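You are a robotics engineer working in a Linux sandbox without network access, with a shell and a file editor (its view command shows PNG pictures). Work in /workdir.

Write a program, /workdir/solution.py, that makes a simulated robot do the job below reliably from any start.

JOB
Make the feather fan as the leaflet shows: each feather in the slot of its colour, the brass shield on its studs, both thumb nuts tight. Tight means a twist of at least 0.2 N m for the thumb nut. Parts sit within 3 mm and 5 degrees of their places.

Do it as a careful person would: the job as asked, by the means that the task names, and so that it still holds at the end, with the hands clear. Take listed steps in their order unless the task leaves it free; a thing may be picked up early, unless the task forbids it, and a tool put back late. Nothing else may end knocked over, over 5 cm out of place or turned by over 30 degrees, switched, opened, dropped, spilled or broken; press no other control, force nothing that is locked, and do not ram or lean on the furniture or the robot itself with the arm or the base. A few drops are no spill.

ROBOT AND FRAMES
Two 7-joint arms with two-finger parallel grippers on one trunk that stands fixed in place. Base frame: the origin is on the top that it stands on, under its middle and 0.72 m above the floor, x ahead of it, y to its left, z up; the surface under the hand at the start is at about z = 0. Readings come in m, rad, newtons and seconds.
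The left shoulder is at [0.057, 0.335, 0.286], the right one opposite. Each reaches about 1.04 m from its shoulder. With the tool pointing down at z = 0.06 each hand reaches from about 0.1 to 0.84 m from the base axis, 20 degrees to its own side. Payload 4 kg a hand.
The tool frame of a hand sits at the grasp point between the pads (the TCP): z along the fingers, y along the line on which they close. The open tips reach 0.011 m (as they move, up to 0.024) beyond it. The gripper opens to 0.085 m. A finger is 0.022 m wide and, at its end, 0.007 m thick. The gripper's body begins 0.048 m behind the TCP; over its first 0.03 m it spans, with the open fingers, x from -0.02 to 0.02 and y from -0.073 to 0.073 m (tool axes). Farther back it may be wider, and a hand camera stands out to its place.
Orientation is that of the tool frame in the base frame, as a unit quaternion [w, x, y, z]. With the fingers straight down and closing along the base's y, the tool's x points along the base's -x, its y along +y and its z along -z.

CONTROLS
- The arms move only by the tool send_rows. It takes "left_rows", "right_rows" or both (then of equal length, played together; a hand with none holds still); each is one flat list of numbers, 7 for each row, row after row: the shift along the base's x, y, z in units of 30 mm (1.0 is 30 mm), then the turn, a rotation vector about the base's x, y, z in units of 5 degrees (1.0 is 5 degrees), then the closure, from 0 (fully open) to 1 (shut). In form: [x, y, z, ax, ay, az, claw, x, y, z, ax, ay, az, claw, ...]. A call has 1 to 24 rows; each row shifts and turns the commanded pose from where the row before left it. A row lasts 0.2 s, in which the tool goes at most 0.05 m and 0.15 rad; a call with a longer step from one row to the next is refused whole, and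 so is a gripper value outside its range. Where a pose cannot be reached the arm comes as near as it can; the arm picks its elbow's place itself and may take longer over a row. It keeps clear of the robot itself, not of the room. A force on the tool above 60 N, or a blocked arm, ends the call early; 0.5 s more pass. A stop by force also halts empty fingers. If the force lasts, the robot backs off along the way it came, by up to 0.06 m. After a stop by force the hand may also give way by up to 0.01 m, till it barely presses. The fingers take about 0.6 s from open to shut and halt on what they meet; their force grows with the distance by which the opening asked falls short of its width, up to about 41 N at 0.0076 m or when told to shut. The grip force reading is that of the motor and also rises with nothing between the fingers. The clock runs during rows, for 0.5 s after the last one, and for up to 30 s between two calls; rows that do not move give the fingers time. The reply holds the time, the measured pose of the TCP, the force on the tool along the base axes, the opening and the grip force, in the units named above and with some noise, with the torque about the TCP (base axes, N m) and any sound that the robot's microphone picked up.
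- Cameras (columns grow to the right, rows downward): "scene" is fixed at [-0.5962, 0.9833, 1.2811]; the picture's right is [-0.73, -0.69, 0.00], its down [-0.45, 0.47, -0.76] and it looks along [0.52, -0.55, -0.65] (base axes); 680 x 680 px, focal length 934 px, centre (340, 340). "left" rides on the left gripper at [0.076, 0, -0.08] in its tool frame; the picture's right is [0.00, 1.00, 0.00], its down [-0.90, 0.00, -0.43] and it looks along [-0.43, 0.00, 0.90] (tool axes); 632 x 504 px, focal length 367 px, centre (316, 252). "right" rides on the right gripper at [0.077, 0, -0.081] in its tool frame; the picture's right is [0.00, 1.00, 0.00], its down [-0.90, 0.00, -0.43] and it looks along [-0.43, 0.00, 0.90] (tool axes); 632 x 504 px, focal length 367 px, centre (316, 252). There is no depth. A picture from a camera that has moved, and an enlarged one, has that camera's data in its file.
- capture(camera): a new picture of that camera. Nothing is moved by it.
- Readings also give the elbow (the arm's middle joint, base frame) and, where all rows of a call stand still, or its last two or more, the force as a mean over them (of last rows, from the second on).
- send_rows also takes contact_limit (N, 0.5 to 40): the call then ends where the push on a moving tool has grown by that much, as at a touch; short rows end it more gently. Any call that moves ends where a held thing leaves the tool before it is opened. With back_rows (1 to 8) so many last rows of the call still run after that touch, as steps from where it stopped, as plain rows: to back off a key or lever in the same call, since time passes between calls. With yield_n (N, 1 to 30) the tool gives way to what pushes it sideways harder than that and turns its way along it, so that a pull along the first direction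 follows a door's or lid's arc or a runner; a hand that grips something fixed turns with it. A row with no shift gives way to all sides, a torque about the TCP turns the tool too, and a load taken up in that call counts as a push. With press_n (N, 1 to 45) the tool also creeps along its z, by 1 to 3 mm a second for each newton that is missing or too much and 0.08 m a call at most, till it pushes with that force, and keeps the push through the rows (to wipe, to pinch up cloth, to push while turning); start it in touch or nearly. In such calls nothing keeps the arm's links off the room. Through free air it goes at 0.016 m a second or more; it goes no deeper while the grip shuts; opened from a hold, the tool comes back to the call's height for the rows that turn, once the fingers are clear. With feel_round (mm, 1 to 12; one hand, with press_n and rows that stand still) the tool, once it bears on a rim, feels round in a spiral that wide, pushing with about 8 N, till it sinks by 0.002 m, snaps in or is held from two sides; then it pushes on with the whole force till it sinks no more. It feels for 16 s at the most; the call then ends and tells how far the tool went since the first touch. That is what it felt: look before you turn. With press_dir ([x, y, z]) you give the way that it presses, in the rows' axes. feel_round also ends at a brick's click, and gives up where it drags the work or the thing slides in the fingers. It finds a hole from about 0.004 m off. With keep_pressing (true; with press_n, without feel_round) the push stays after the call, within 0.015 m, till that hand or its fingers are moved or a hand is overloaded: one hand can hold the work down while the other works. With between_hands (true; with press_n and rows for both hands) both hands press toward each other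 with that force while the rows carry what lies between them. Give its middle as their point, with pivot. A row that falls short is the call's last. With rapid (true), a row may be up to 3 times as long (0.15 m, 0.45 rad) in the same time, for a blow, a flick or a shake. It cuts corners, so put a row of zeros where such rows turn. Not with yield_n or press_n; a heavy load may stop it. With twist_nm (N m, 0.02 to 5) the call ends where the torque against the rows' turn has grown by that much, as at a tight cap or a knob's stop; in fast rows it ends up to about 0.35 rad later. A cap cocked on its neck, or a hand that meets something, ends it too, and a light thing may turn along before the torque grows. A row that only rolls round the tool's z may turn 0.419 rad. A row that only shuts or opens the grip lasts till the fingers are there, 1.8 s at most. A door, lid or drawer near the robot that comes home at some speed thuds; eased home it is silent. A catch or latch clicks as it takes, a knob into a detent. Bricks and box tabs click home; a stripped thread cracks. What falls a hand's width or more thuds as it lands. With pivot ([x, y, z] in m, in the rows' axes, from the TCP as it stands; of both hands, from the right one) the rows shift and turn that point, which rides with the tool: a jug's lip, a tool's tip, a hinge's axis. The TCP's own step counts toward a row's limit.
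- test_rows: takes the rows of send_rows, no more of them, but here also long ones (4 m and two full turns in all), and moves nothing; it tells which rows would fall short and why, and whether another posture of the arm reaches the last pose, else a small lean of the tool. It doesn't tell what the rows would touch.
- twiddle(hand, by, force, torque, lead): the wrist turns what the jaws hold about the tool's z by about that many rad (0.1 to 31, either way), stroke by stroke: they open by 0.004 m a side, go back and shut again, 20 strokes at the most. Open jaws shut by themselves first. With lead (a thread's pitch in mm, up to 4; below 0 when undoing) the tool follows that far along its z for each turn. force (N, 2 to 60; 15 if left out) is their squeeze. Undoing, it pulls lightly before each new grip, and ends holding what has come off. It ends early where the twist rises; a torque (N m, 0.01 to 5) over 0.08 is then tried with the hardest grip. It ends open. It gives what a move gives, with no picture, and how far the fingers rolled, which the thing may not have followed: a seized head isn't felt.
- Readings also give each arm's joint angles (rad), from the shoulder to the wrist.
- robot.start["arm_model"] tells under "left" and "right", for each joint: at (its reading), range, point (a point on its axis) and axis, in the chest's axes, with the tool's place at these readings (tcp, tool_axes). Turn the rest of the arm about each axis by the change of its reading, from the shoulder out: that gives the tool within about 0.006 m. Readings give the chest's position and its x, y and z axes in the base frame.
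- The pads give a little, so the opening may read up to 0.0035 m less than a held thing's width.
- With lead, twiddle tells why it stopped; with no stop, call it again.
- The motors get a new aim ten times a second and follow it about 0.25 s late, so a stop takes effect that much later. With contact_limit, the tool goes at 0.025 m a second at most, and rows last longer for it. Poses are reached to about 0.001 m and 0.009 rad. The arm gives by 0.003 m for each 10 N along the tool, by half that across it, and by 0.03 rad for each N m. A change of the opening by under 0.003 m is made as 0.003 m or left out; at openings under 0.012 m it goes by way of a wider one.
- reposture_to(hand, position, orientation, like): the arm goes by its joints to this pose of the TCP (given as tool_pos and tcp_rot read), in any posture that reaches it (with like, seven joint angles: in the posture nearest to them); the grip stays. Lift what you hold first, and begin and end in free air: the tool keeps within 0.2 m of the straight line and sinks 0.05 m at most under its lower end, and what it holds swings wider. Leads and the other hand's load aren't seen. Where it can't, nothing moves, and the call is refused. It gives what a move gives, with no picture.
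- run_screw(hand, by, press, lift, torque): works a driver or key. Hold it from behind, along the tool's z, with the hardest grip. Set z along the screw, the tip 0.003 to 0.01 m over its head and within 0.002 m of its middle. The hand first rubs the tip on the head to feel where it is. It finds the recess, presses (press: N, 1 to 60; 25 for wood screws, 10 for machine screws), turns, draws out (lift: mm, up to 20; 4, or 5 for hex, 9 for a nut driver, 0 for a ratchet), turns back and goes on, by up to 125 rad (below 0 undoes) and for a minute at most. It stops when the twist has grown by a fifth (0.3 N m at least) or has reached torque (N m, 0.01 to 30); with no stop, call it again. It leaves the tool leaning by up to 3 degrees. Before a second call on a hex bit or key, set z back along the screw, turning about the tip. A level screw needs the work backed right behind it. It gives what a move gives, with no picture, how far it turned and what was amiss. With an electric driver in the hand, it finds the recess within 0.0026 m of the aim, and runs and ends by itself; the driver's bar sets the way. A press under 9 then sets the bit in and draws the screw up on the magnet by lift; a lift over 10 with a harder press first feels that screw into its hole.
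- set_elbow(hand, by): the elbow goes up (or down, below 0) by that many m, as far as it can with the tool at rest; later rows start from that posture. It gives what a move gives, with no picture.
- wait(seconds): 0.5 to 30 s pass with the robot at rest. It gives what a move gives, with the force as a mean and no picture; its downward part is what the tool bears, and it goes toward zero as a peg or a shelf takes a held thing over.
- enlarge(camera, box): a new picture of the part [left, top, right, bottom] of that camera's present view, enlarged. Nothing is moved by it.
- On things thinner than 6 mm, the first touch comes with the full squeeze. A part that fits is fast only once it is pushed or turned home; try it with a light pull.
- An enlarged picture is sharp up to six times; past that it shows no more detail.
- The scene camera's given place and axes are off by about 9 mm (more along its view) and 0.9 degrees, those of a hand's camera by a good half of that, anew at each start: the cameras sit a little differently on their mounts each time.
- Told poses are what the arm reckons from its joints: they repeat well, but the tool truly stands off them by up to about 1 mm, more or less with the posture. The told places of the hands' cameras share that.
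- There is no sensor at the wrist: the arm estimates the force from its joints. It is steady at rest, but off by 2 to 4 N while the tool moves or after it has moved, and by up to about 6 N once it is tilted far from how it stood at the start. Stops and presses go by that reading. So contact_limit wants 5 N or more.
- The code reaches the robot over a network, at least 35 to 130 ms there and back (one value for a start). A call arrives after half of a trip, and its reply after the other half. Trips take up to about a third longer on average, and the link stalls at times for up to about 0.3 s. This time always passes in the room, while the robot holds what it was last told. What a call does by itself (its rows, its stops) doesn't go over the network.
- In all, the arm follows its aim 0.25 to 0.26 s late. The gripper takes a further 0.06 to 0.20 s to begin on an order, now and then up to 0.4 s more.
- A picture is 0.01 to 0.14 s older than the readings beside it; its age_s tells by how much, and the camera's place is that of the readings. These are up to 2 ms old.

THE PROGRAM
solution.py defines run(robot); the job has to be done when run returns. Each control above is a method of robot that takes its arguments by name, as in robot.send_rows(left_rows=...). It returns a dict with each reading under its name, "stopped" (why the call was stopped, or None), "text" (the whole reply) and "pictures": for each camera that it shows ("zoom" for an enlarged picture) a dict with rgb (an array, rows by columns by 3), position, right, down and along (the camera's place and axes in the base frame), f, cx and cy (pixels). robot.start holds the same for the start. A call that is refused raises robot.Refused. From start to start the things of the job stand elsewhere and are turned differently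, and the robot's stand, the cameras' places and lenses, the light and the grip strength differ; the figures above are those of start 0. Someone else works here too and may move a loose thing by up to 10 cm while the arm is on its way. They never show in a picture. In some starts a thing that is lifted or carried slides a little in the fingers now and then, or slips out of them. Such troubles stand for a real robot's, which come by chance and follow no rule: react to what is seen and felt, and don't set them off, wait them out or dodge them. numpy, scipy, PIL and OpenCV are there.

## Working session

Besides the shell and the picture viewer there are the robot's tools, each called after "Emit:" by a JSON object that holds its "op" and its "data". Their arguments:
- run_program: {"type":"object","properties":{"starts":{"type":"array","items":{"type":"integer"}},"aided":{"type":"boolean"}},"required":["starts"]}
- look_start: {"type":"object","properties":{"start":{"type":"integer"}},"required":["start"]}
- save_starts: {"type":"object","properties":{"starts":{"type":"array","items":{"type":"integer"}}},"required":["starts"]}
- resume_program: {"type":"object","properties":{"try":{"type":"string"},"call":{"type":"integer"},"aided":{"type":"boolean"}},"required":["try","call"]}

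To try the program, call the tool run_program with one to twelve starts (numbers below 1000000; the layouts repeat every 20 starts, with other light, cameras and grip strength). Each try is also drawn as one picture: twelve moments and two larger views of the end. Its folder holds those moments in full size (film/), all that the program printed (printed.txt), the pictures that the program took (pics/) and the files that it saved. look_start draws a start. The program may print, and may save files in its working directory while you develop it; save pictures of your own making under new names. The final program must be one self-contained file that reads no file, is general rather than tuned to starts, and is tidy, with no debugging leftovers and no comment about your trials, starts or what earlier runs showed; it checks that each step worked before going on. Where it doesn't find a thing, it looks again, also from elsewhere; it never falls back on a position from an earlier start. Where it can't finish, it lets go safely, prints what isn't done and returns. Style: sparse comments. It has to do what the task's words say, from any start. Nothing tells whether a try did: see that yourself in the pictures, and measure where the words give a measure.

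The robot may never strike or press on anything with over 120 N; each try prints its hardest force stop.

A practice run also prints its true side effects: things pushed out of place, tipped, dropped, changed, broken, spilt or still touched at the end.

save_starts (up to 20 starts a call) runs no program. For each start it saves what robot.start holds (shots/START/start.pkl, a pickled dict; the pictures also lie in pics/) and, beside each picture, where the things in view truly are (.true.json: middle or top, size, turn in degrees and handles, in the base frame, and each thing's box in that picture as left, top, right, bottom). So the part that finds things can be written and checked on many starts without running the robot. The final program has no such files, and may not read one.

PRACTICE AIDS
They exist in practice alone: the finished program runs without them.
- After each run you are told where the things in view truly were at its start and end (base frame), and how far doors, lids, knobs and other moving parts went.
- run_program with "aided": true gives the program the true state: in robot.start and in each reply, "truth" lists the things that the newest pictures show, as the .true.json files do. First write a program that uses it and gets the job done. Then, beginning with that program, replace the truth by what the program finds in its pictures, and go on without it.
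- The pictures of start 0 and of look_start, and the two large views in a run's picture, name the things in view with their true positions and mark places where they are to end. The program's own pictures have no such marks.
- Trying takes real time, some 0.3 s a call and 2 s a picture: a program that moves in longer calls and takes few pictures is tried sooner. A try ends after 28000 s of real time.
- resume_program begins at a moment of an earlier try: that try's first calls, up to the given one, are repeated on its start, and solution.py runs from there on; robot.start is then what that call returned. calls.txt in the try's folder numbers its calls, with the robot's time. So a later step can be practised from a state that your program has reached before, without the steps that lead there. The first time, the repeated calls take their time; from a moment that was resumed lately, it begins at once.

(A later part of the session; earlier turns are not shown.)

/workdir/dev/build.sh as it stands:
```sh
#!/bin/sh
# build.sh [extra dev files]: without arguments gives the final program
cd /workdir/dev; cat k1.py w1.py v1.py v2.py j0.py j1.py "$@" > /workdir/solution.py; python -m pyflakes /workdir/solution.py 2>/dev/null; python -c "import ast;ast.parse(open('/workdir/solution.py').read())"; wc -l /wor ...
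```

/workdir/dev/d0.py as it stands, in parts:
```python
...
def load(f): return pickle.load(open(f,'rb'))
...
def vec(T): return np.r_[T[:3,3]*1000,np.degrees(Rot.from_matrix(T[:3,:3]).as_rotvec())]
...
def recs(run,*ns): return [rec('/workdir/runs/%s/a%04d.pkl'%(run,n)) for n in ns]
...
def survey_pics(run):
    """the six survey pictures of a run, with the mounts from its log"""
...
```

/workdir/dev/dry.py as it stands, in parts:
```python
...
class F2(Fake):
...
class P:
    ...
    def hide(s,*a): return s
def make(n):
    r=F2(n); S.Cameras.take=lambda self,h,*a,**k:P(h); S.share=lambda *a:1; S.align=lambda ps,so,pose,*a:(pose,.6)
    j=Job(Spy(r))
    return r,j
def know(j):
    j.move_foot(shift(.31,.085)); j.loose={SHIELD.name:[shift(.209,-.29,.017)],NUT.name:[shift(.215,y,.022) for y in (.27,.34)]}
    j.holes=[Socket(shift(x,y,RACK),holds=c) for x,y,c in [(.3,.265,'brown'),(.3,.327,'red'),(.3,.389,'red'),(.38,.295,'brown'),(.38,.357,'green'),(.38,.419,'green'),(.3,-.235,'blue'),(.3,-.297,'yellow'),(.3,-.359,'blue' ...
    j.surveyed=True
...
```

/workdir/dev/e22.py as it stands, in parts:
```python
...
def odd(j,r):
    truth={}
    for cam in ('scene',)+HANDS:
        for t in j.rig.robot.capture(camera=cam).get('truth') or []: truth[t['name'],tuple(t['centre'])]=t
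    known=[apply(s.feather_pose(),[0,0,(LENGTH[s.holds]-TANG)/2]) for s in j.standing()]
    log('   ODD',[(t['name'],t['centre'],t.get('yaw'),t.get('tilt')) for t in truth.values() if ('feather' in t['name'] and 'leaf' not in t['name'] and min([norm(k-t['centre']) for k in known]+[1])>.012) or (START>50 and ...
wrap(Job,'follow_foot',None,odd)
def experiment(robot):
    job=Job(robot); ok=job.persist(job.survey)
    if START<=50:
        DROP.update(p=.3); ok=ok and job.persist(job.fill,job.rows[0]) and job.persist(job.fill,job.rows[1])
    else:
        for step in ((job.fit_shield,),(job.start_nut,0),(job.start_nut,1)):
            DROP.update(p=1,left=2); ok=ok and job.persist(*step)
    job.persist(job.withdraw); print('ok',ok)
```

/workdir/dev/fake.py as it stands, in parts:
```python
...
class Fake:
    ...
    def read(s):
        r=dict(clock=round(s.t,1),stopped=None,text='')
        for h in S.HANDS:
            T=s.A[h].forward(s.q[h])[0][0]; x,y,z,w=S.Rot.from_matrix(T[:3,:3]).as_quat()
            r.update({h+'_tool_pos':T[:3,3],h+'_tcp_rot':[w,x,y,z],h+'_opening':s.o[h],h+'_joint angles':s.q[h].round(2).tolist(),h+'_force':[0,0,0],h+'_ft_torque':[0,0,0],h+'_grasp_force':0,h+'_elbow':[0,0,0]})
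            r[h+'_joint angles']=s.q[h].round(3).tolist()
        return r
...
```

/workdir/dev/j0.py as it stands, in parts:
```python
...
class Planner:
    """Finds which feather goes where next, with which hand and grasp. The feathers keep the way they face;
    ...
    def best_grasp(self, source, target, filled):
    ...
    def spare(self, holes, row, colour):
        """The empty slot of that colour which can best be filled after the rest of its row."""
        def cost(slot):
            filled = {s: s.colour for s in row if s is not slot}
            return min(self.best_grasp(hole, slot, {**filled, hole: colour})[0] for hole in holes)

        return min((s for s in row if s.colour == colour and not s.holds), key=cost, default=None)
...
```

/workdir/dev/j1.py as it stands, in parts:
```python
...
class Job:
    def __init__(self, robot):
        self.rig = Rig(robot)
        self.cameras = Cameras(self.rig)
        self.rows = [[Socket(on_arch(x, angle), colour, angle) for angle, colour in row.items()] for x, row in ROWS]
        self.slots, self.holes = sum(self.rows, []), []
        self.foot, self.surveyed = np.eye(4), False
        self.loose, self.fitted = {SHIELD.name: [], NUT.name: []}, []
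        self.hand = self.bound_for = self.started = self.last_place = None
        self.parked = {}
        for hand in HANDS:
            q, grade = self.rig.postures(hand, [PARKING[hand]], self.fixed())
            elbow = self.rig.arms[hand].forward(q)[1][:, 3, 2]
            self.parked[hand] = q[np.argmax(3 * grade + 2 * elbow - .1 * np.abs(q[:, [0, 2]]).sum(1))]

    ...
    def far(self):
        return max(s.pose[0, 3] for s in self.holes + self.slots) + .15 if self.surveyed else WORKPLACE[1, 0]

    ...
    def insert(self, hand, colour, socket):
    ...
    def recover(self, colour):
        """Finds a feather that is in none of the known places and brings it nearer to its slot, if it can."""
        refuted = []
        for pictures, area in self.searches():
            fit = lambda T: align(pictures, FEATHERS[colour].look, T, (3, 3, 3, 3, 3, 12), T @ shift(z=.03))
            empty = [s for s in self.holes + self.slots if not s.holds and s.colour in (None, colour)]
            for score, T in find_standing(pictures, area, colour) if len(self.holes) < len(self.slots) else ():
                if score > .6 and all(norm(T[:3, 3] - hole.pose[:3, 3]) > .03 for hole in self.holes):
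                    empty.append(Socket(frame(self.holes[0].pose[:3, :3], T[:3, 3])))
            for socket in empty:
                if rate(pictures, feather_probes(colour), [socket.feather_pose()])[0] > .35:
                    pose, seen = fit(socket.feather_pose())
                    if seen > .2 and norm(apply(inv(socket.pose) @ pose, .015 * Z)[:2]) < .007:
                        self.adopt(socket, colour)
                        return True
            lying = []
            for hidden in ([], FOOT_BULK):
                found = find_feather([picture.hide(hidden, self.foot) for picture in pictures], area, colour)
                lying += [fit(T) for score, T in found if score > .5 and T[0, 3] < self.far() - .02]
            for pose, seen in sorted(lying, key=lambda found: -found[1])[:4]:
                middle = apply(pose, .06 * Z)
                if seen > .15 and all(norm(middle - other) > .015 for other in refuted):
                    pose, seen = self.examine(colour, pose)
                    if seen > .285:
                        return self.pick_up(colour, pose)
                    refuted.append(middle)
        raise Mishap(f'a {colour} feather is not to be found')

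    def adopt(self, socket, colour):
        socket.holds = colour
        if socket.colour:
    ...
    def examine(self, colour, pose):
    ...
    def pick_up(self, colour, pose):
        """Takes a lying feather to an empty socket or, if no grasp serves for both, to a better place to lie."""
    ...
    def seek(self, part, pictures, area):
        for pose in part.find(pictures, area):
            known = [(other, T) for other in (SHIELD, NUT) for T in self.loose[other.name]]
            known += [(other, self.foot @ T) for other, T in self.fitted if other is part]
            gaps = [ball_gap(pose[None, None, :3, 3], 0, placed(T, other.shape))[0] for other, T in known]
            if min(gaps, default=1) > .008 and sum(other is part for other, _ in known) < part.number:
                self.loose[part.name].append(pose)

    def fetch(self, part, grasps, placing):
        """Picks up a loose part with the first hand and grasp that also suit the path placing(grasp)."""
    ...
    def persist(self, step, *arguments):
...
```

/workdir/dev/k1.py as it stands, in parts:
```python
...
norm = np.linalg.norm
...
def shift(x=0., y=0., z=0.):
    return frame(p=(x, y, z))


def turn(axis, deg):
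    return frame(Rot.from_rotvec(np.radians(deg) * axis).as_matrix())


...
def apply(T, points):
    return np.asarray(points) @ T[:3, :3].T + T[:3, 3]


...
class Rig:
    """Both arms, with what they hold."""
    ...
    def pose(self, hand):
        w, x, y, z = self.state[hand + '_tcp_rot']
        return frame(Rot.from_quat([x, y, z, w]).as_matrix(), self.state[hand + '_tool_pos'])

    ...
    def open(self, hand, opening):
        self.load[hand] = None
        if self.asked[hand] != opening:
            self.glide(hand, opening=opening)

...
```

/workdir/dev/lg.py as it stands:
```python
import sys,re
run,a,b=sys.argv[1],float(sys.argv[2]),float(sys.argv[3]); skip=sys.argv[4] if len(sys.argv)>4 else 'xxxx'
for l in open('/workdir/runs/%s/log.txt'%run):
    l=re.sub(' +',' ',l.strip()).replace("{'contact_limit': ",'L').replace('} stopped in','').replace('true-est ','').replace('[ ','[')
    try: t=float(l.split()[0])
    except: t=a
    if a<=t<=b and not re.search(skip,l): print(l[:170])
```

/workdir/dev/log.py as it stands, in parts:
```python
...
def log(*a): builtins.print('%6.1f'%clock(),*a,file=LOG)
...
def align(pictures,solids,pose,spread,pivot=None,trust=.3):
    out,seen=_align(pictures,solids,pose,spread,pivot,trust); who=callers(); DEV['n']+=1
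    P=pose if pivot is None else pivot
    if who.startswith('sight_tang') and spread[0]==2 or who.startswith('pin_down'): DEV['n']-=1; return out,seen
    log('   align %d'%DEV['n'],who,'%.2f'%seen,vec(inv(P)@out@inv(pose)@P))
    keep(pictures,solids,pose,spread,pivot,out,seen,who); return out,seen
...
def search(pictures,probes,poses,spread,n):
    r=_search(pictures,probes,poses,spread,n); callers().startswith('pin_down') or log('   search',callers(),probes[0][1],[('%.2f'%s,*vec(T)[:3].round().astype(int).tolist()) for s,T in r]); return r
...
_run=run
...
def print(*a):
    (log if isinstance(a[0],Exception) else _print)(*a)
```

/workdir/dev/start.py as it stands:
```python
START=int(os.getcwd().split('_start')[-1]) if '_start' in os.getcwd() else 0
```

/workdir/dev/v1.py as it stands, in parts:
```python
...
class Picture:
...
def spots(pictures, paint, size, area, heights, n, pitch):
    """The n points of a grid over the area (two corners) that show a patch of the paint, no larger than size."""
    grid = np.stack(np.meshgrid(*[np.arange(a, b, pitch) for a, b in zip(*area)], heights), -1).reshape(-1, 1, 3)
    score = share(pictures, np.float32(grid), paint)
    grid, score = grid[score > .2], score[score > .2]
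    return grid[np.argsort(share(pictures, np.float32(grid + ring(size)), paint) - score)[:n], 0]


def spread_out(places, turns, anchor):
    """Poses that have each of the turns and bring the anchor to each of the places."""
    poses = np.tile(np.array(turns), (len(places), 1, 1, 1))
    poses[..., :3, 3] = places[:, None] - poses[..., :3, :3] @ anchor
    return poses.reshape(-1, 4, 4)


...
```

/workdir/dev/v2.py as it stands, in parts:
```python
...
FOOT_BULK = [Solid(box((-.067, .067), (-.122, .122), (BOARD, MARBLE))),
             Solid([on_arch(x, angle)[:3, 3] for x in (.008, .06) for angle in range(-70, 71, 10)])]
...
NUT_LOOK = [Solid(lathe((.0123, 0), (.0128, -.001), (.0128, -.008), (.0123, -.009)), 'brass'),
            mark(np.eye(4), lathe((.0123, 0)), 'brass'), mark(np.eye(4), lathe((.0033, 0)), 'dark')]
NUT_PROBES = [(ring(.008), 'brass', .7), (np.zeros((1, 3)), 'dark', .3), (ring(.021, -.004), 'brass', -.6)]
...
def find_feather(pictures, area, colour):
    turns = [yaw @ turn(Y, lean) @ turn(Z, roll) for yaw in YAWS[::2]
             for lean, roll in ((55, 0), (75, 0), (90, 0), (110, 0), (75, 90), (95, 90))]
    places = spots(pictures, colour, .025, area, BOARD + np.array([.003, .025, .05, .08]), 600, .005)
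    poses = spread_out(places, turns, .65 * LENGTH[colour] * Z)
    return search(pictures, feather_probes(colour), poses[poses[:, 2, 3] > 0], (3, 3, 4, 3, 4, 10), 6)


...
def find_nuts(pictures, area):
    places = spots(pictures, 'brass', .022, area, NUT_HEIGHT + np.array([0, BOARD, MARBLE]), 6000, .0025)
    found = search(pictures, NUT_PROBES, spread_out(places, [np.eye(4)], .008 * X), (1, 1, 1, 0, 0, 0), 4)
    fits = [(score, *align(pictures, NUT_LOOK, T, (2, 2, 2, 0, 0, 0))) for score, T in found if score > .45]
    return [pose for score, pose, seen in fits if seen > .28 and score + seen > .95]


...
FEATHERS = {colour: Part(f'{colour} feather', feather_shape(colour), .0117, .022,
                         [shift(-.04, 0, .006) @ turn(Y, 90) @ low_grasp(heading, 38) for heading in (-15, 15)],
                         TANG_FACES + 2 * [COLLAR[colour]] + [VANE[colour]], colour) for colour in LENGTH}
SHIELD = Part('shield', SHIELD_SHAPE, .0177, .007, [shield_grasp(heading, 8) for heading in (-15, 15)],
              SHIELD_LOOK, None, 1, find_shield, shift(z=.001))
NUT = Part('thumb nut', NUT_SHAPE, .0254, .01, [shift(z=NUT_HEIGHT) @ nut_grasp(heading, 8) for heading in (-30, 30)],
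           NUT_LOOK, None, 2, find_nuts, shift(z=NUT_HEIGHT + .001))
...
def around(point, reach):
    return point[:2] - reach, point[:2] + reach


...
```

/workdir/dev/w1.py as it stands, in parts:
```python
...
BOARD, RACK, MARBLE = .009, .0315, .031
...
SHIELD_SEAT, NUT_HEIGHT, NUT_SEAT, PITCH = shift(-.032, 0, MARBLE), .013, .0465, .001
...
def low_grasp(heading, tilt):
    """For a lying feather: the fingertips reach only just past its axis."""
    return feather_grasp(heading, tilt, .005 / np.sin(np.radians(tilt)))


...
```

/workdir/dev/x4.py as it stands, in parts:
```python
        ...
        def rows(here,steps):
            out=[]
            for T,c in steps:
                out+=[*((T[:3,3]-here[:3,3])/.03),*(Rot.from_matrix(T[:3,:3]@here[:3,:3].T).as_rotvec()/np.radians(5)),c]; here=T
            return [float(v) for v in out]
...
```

```bash
cd /workdir/dev; python lg.py ../../tmp/f 0 9999 '^[0-9.]+ (align|held|IN u|DONE|route|search)' | head -40 | cut -c1-110; grep -h -A12 "# pick_up" /workdir/runs/023_start4[3-9]/log.txt | grep -E "seized|IN u|stop" | sed 's/  */ /g' | cut -c1-70 | head -50
```

```text
20.1 # pick_up call 2 real 0
20.1 # drag call 2 real 0
35.3 # pick_up call 8 real 2
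53.3 seized left (60, 45) 0.0117 0
55.7 # let_go call 16 real 2
55.7 # set_down call 16 real 2
20.1 # fill call 24 real 13
20.1 # pick_up call 24 real 13
20.1 # drag call 24 real 13
20.1 ## red [300.0, 389.0] -> 40 right (45, 35) call 24 real 20
33.9 seized right (45, 35) 0.0117 0
51.8 ## green [380.0, 357.0] -> 24 left (165, 30) call 41 real 23
69.4 seized left (165, 30) 0.0117 0
85.5 ## brown [300.0, 265.0] -> 8 right (15, 30) call 58 real 24
100.6 seized right (15, 30) 0.0117 0
116.1 ## brown [380.0, 295.0] -> -8 left (165, 30) call 74 real 26
130.8 seized left (165, 30) 0.0117 0
146.7 ## green [380.0, 419.0] -> -24 right (105, 42) call 89 real 26
160.0 seized right (105, 42) 0.0117 0
180.4 MISHAP fill a red feather lies out of reach [0.015500000000000003, 0.015500000000000003]
180.4 a red feather lies out of reach
180.4 # let_go call 106 real 28
183.4 # fill call 107 real 28
183.4 # pick_up call 107 real 28
203.5 seized left (-150, 45) 0.0117 0
226.6 MISHAP fill no way to bring the remaining feathers to their slots [0.015500000000000003, 0.0155000000000
226.6 no way to bring the remaining feathers to their slots
226.6 # let_go call 123 real 33
229.4 # fill call 124 real 33
229.4 MISHAP fill no way to bring the remaining feathers to their slots [0.015500000000000003, 0.0155000000000
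229.4 no way to bring the remaining feathers to their slots
229.4 # let_go call 124 real 34
229.4 # fill call 124 real 34
229.4 MISHAP fill no way to bring the remaining feathers to their slots [0.015500000000000003, 0.0155000000000
229.4 no way to bring the remaining feathers to their slots
229.4 # let_go call 124 real 36
229.4 # fill call 124 real 36
229.4 MISHAP fill no way to bring the remaining feathers to their slots [0.015500000000000003, 0.0155000000000
229.4 no way to bring the remaining feathers to their slots
229.4 # let_go call 124 real 38
 279.4 seized left (165, 30) 0.0115 37.6
 303.2 stop {'contact_limit': 10} stopped in row 7 ( F [1.3, 0.8, 0.6]
 476.3 seized left (165, 45) 0.0119 37.8
 488.6 stop {'contact_limit': 10} stopped in row 7 ( F [2.0, 1.0, 0.5]
 656.8 seized left (-180, 38) 0.0119 37.8
 679.4 stop {'contact_limit': 10} stopped in row 7 ( F [0.6, 1.2, 1.8]
 804.2 seized left (180, 45) 0.0119 38.1
 820.6 stop {'contact_limit': 9} stopped in row 6 ( F [2.4, 1.9, 1.5] 
 822.6 IN u=0.7
1128.8 seized right (30, 38) 0.0119 37.8
1257.6 seized left (-105, 30) 0.0115 38.2
1273.8 stop {'contact_limit': 10} stopped in row 6 ( F [0.1, 0.3, 3.7]
1438.3 seized right (-180, 45) 0.0119 37.7
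 727.8 seized left (-150, 38) 0.0119 39.1
 747.5 stop {'contact_limit': 10} stopped in row 9 ( F [-0.2, -1.0, 1.
 912.1 seized left (0, 45) 0.0119 38.8
1632.0 seized left (-150, 38) 0.0119 38.5
1650.1 stop {'contact_limit': 10} stopped in row 8 ( F [-1.2, -2.2, 2.
 312.2 seized left (0, 89) 0.012 29.6
 416.9 seized left (-180, 30) 0.012 29.8
 439.8 stop {'contact_limit': 9} stopped in row 3 ( F [1.3, 0.3, 2.5] 
 648.7 stop {'contact_limit': 5} stopped in row 13 F [-1.7, -1.0, 2.5]
 654.2 seized left (-150, 30) 0.012 30.0
 673.2 stop {'contact_limit': 10} stopped in row 7 ( F [1.8, 0.8, 2.2]
 904.6 seized right (0, 90) 0.012 29.6
 990.5 seized left (-180, 30) 0.012 29.6
1163.1 seized left (-150, 45) 0.012 30.2
1177.2 stop {'contact_limit': 10} stopped in row 7 ( F [2.0, 0.8, 2.1]
1657.3 seized right (180, 30) 0.012 30.0
1670.9 stop {'contact_limit': 10} stopped in row 7 ( F [1.6, 0.0, -0.9
1839.4 seized right (15, 45) 0.0116 29.8
 384.8 seized left (165, 45) 0.0115 31.8
 582.7 seized left (-165, 45) 0.0115 32.0
 599.1 stop {'contact_limit': 9} stopped in row 5 ( F [-0.3, -0.2, -1.
1189.0 seized left (-31, 60) 0.012 31.5
1270.6 seized left (0, 90) 0.012 31.8
1356.9 seized left (-180, 30) 0.012 31.9
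1383.2 stop {'contact_limit': 9} stopped in row 6 ( F [-0.5, -0.7, -0.
1537.8 seized right (15, 45) 0.0115 31.3
1558.5 stop {'contact_limit': 9} stopped in row 4 ( F [-1.9, -1.6, -0.
1739.8 seized left (150, 38) 0.012 31.7
1757.0 IN u=-0.6
```

```bash
cd /workdir/dev; python - <<'E'
def sub(f,a,b,n=1):
    s=open(f).read(); assert s.count(a)==n,(f,a,s.count(a)); open(f,'w').write(s.replace(a,b))
sub('j0.py','''        def cost(slot):
            filled = {s: s.colour for s in row if s is not slot}
            return min(self.best_grasp(hole, slot, {**filled, hole: colour})[0] for hole in holes)
''','''        stay = {hole: hole.holds for hole in holes if hole.holds and all(hole.holds != s.colour for s in row)}

        def cost(slot):
            filled = {s: s.colour for s in row if s is not slot} | stay
            return min(self.best_grasp(hole, slot, filled | {hole: colour})[0] for hole in holes if hole not in stay)
''')
sub('v2.py',"[shift(-.04, 0, .006) @ turn(Y, 90) @ low_grasp(heading, 38) for heading in (-15, 15)]","[turn(Z, yaw) @ shift(-.04, 0, .007) @ turn(Y, 90) @ low_grasp(0, 38) for yaw in (-8, 8)]")
E
./build.sh log.py; (python c37.py drag 2>&1 | grep -v LOW > /tmp/o1.txt; python c37.py lay >> /tmp/o1.txt 2>&1) & python c37.py map; wait; cat /tmp/o1.txt
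```

```text
1707 /workdir/solution.py
2 0 90 lr .r .r .. .. .. .. | .. .. .. .. .. .. .. | .. .. .. .. .. .. .. | .. .. .. .. .. .. ..
2 0 120 .. .. .. .. .. .. .. | lr .r .r .. .. .. .. | .. .. .. .. .. .. .. | .. .. .. .. .. .. ..
2 0 150 .. .. .. .. .. .. .. | lr .. .. .. .. .. .. | lr lr .. .. .. .. .. | .. .. .. .. .. .. ..
2 0 180 l. l. .. .. .. .. .. | l. l. l. .. .. .. .. | .. l. l. l. .. .. .. | .. l. .. .. .. .. ..
2 0 210 .. .. .. .. .r .. .. | .. .. .. .. .. .. .. | .. .. .. .. .. .. .. | .. .. .. .. .. .. ..
2 0 240 .. .. .. .. lr .. .r | .. .. .. .. .. .. .. | .. .. .. .. .. .. .. | .. .. .. .. .. .. ..
2 0 270 .. .. .. .. .. .. .. | .. .. .. .. .. .. .. | .. .. .. .. .. .. .. | .. .. .. .. .. .. ..
6 2 90 lr .r .r .. .. l. .. | .. .. .. .. .. .. .. | .. .. .. .. .. .. .. | .. .. .. .. .. .. ..
6 2 120 .. .. .. .. .. .. .. | lr .r .r .. .. .. .. | .. .. .. .. .. .. .. | .. .. .. .. .. .. ..
6 2 150 .. .. .. .. .. .. .. | lr .. .. .. .. .. .. | lr lr .. .. .. .. .. | .. .. .. .. .. .. ..
6 2 180 l. l. .. .. .. .. .. | l. l. l. .. .. .. .. | .. l. l. .. .. .. .. | .. l. .. .. .. .. ..
6 2 210 .. .. .. .. .r .. .. | .. .. .. .. .. .. .. | .. .. .. .. .. .r .. | .. .. .. .. .. .. ..
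6 2 240 .. .. .. .. lr .r .r | .. .. .. .. .. .. .. | .. .. .. .. .. .. .. | .. .. .. .. .. .. ..
6 2 270 .. .. .. .. .. lr lr | .. .. .. .. .. .. .. | .. .. .. .. .. .. .. | .. .. .. .. .. .. ..
True [0.3 0.4 0. ] ['blue'] 2
True [ 0.3 -0.1  0. ] ['blue'] 10
True [] ['red', 'green', 'brown', 'brown', 'green', 'red'] 14
green left laid [ 384.8 -154.7   18.3  -45.7  -59.6   12.8] axis [-8.4  4.8  2.6] roll -0.6825971653279144 5
   missing [] 10
red left laid [ 329.6 -135.    22.5   19.6  -73.1  -25.6] axis [-9.7  0.   2.6] roll 0.48284201121735537 1
   missing [] 18
white right laid [ 430.  -135.2   18.4 -109.6    0.   142.8] axis [-9.7  0.   2.6] roll 0.00025592047755247654 1
   missing [] 10
green right laid [ 290.  -135.4   18.9  -93.9  -25.1  122.4] axis [-9.7  0.   2.6] roll -0.4828108209507837 1
   missing [] 11
```

```bash
cd /workdir/dev
cat > c38.py <<'E'
exec(open('d0.py').read())
import re
foot=shift(.31,.085)
# white search
L=open('/workdir/runs/023_start47/log.txt').read().split('\n'); done=set()
for l in L:
    m=re.search(r'([\d.]+) +align (\d+) recover',l)
    if m and 1900<float(m[1])<2120 and m[1] not in done:
        done.add(m[1]); r=recs('023_start47',int(m[2]))[0]; ps=r['ps']; col=r['solids'][-1].paint; o=[]
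        c=np.mean([p.pose[:3,3] for p in ps],0); area=np.minimum(around(np.r_[c[:2],0],.33),(.53,9))
        for hidden in ([],FOOT_BULK):
            found=find_feather([p.hide(hidden,foot) for p in ps],area,col)
            o+=[(round(float(align(ps,FEATHERS[col].look,T,(3,3,3,3,3,12),T@shift(z=.03))[1]),2),round(float(s),2),len(hidden),*apply(T,.05*Z)[:2].round(2).tolist()) for s,T in found if s>.5 and T[0,3]<.51]
        print(m[1],col,c.round(2),sorted(o)[::-1][:4])
# nuts
for run in ('023_start51','021_start40','021_start41','023_start53'):
    done=set()
    for m in re.finditer(r'([\d.]+) +align (\d+) seek',open('/workdir/runs/%s/log.txt'%run).read()):
        if m[1] in done: continue
        done.add(m[1]); ps=recs(run,int(m[2]))[0]['ps']; area=np.array([[.1,-.55],[.53,.55]])
        places = spots(ps, 'brass', .022, area, NUT_HEIGHT + np.array([0, BOARD, MARBLE]), 6000, .0025)
        found = search(ps, NUT_PROBES, spread_out(places, [np.eye(4)], .008 * X), (1, 1, 1, 0, 0, 0), 4)
        print(run,m[1],[('%.2f %.2f'%(s,align(ps,NUT_LOOK,T,(2,2,2,0,0,0))[1]),*vec(T)[:3].astype(int).tolist()) for s,T in found])
E
python c38.py
```

```text
1905.4 white [0.29 0.29 0.36] [(0.3, 0.89, 0, 0.3, 0.2), (0.29, 0.87, 0, 0.3, 0.2), (0.27, 0.89, 0, 0.25, 0.17), (0.26, 0.88, 0, 0.32, 0.2)]
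2006.2 white [ 0.26 -0.27  0.35] [(0.36, 0.8, 0, 0.31, -0.03), (0.33, 0.8, 0, 0.3, -0.02), (0.32, 0.67, 2, 0.43, -0.45), (0.31, 0.83, 0, 0.29, -0.02)]
2083.0 white [0.26 0.27 0.36] [(0.32, 0.76, 2, 0.48, 0.34), (0.29, 0.87, 0, 0.25, 0.13), (0.28, 0.94, 0, 0.26, -0.01), (0.27, 0.85, 0, 0.3, 0.2)]
023_start51 96.7 [('0.87 0.38', 215, 340, 22), ('0.86 0.38', 215, 270, 22), ('0.59 0.21', 204, -359, 21), ('0.59 0.21', 203, -221, 21)]
023_start51 169.8 [('0.51 0.19', 253, -59, 16), ('0.47 0.08', 294, -321, 41), ('0.46 0.11', 303, -331, 13), ('0.46 0.21', 241, -199, 12)]
023_start51 237.2 [('0.68 0.41', 216, 277, 12), ('0.58 0.21', 244, -102, 15), ('0.53 0.30', 217, 259, 39), ('0.49 0.20', 255, 29, 51)]
023_start51 398.5 [('0.92 0.42', 261, 223, 21), ('0.52 0.23', 260, 210, 39), ('0.48 0.20', 271, 16, 40), ('0.47 0.35', 268, 49, 44)]
021_start40 97.2 [('0.80 0.40', 214, 340, 24), ('0.78 0.38', 214, 269, 21), ('0.66 0.23', 201, -359, 21), ('0.50 0.18', 202, -221, 23)]
021_start41 95.2 [('0.89 0.46', 214, 271, 23), ('0.89 0.45', 214, 340, 23), ('0.61 0.23', 202, -358, 24), ('0.54 0.21', 201, -220, 24)]
021_start41 163.2 [('0.49 0.22', 215, -166, 15), ('0.49 0.20', 204, -302, 25), ('0.47 0.21', 242, -166, 15), ('0.44 0.21', 232, -308, 27)]
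023_start53 97.0 [('0.90 0.45', 215, 340, 23), ('0.90 0.46', 214, 269, 22), ('0.56 0.23', 202, -358, 23), ('0.54 0.22', 203, -220, 24)]
023_start53 315.8 [('0.91 0.48', 215, 269, 23), ('0.90 0.47', 214, 339, 24), ('0.55 0.20', 215, 88, 15), ('0.43 0.13', 240, 85, 27)]
```

```bash
cd /workdir/dev; python - <<'E'
def sub(f,a,b,n=1):
    s=open(f).read(); assert s.count(a)==n,(f,a,s.count(a)); open(f,'w').write(s.replace(a,b))
J='j1.py'
sub(J,'''        refuted = []
        for pictures''','''        for pictures''')
sub(J,'''            for hidden in ([], FOOT_BULK):
                found = find_feather([picture.hide(hidden, self.foot) for picture in pictures], area, colour)
                lying += [fit(T) for score, T in found if score > .5 and T[0, 3] < self.far() - .02]
            for pose, seen in sorted(lying, key=lambda found: -found[1])[:4]:
                middle = apply(pose, .06 * Z)
                if seen > .15 and all(norm(middle - other) > .015 for other in refuted):
                    pose, seen = self.examine(colour, pose)
                    if seen > .285:
                        return self.pick_up(colour, pose)
                    refuted.append(middle)
        raise''','''            for hidden in ([], FOOT_BULK):
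                found = find_feather([picture.hide(hidden, self.foot) for picture in pictures], area, colour)
                fits = [fit(T) for score, T in found if score > .5 and T[0, 3] < self.far() - .02]
                lying += sorted(fits, key=lambda fit: -fit[1])[:2]
            for pose, seen in sorted(lying, key=lambda fit: -fit[1]):
                middle = apply(pose, .06 * Z)
                if seen > .15 and all(norm(middle - other) > .015 for other in self.tried):
                    self.tried.append(middle)
                    pose, seen = self.examine(colour, pose)
                    if seen > .285:
                        moved, self.tried = self.pick_up(colour, pose), []
                        return moved
        self.tried = []
        raise''')
sub(J,"self.loose, self.fitted = {SHIELD.name: [], NUT.name: []}, []","self.loose, self.fitted, self.tried = {SHIELD.name: [], NUT.name: []}, [], []")
sub('v2.py','''    fits = [(score, *align(pictures, NUT_LOOK, T, (2, 2, 2, 0, 0, 0))) for score, T in found if score > .45]
    return [pose for score, pose, seen in fits if seen > .28 and score + seen > .95]''','''    fits = [align(pictures, NUT_LOOK, T, (2, 2, 2, 0, 0, 0)) for score, T in found if score > .42]
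    return [pose for pose, seen in fits if seen > .28]''')
s=open('e22.py').read()
s=s.replace("(START>50 and t['name']","(MODE=='brass' and t['name']").split("def experiment")[0]
s+='''MODE=MODES.get(START,'natural')
class TooLong(BaseException): pass
_take=Rig.take_in
def d_take(self,reply):
    if reply['clock']>LIMIT: raise TooLong()
    _take(self,reply)
Rig.take_in=d_take
def experiment(robot):
  try:
    if MODE=='natural': return _run(robot)
    job=Job(robot); ok=job.persist(job.survey)
    if MODE=='feathers':
        DROP.update(p=.3); ok=ok and job.persist(job.fill,job.rows[0]) and job.persist(job.fill,job.rows[1])
    else:
        for step,p in (((job.fit_shield,),.45),((job.start_nut,0),1),((job.start_nut,1),1)):
            DROP.update(p=p,left=2); ok=ok and job.persist(*step)
    job.persist(job.withdraw); print(MODE,'ok',ok)
  except TooLong: print(MODE,'too long')
'''
open('e24.py','w').write(s)
open('modes.py','w').write("LIMIT=1900; MODES={**dict.fromkeys(range(60,64),'feathers'),**dict.fromkeys(range(64,67),'brass')}\n")
E
cat > dry2.py <<'E'
"""smoke test of a dev build: dry2.py MODE"""
import sys
exec(open('/workdir/dev/dry.py').read().split("if __name__")[0])
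r,j=make(0); S.MODE=sys.argv[1]; S.LIMIT=3000
S.Job.survey=lambda self:know(self); S.Job.sight_dots=lambda self,*a:(self.foot,.5); S.find_hole=lambda ps,pose:pose
_seize=S.Rig.seize
def sz(self,hand,part,pose): r.want=part.width; return _seize(self,hand,part,pose)
S.Rig.seize=sz; S.Job.sight_nut=lambda *a:0.
F2.capture=lambda s,**k:{'truth':[]}
S.run(r); print(open('/tmp/f/log.txt').read()[-600:])
E
./build.sh log.py start.py modes.py e24.py; python dry2.py natural 2>&1 | tail -8 | cut -c1-200
python - <<'E'
import os,sys; os.chdir('/tmp/f'); sys.path.insert(0,'/workdir/dev')
exec(open('/workdir/dev/d0.py').read())
ps=survey_pics('021_start40'); t=time.time(); A=np.array([[.1,-.55],[.55,.55]])
print([vec(T) for T in SHIELD.find(ps,A)],[vec(T) for T in NUT.find(ps,A)],time.time()-t)
E
```

```text
1755 /workdir/solution.py
1068.0 END -32 yellow unseen
1068.0 END -16 blue unseen
1068.0 END 0 white unseen
1068.0 END 16 blue unseen
1068.0 END 32 yellow unseen
1068.0 END []
1068.0 real 58

[array([ 208.827, -290.139,   18.871,    0.   ,    0.   ,   -0.014])] [array([213.846, 339.514,  24.071,   0.   ,   0.   ,   0.   ]), array([214.329, 269.843,  23.22 ,   0.   ,   0.   ,   0.   ])] 7.6088621616363525
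```

```bash
cd /workdir/dev; cat > c39.py <<'E'
exec(open('/workdir/dev/dry.py').read().split("if __name__")[0])
import pickle,cv2
al,sh=S.align,S.share
r,j=make(0); know(j); S.align,S.share=al,sh
def pics(run,n):
    ps=[]
    for d in pickle.load(open('/workdir/runs/%s/a%04d.pkl'%(run,n),'rb'))['ps']:
        p=Picture.__new__(Picture); p.rgb=np.float32(cv2.imdecode(d['jpg'],1))/220; p.clear=cv2.imdecode(d['clear'],0); p.maps={}
        for k in ('pose','told','f','centre','hand'): setattr(p,k,d[k])
        ps.append(p)
    return ps
j.holes[4].holds=None
j.searches=lambda:[(pics('023_start46',28),np.array([[.1,-.4],[.53,.5]]))]
j.views=lambda *a:iter(pics('023_start46',29))
j.pick_up=lambda c,T:print(c,S.vec(T)) or True
print(j.recover('green'),j.tried)
j.loose['shield']=[]; j.seek(SHIELD,pics('023_start52',23),np.array([[.1,-.4],[.53,.5]])); print(S.vec(j.loose['shield'][0]))
E
python c39.py; tail -3 /tmp/f/log.txt | cut -c1-150
```

```text
green [ 422.3 -120.3   15.2   63.5  -63.3  -73.4]
True []
[262.9   7.5  44.4  17.8   0.9 -12.1]
   0.0    search find_shield<seek brass [('0.96', 263, 8, 46), ('0.86', 266, 8, 37)]
   0.0    align 6 find_shield<seek 0.54 [262.9   7.5  44.4  17.8   0.9 -12.1]
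   0.0    align 7 find_shield<seek 0.54 [262.9   7.4  44.4  17.8   0.7 -12.1]
```

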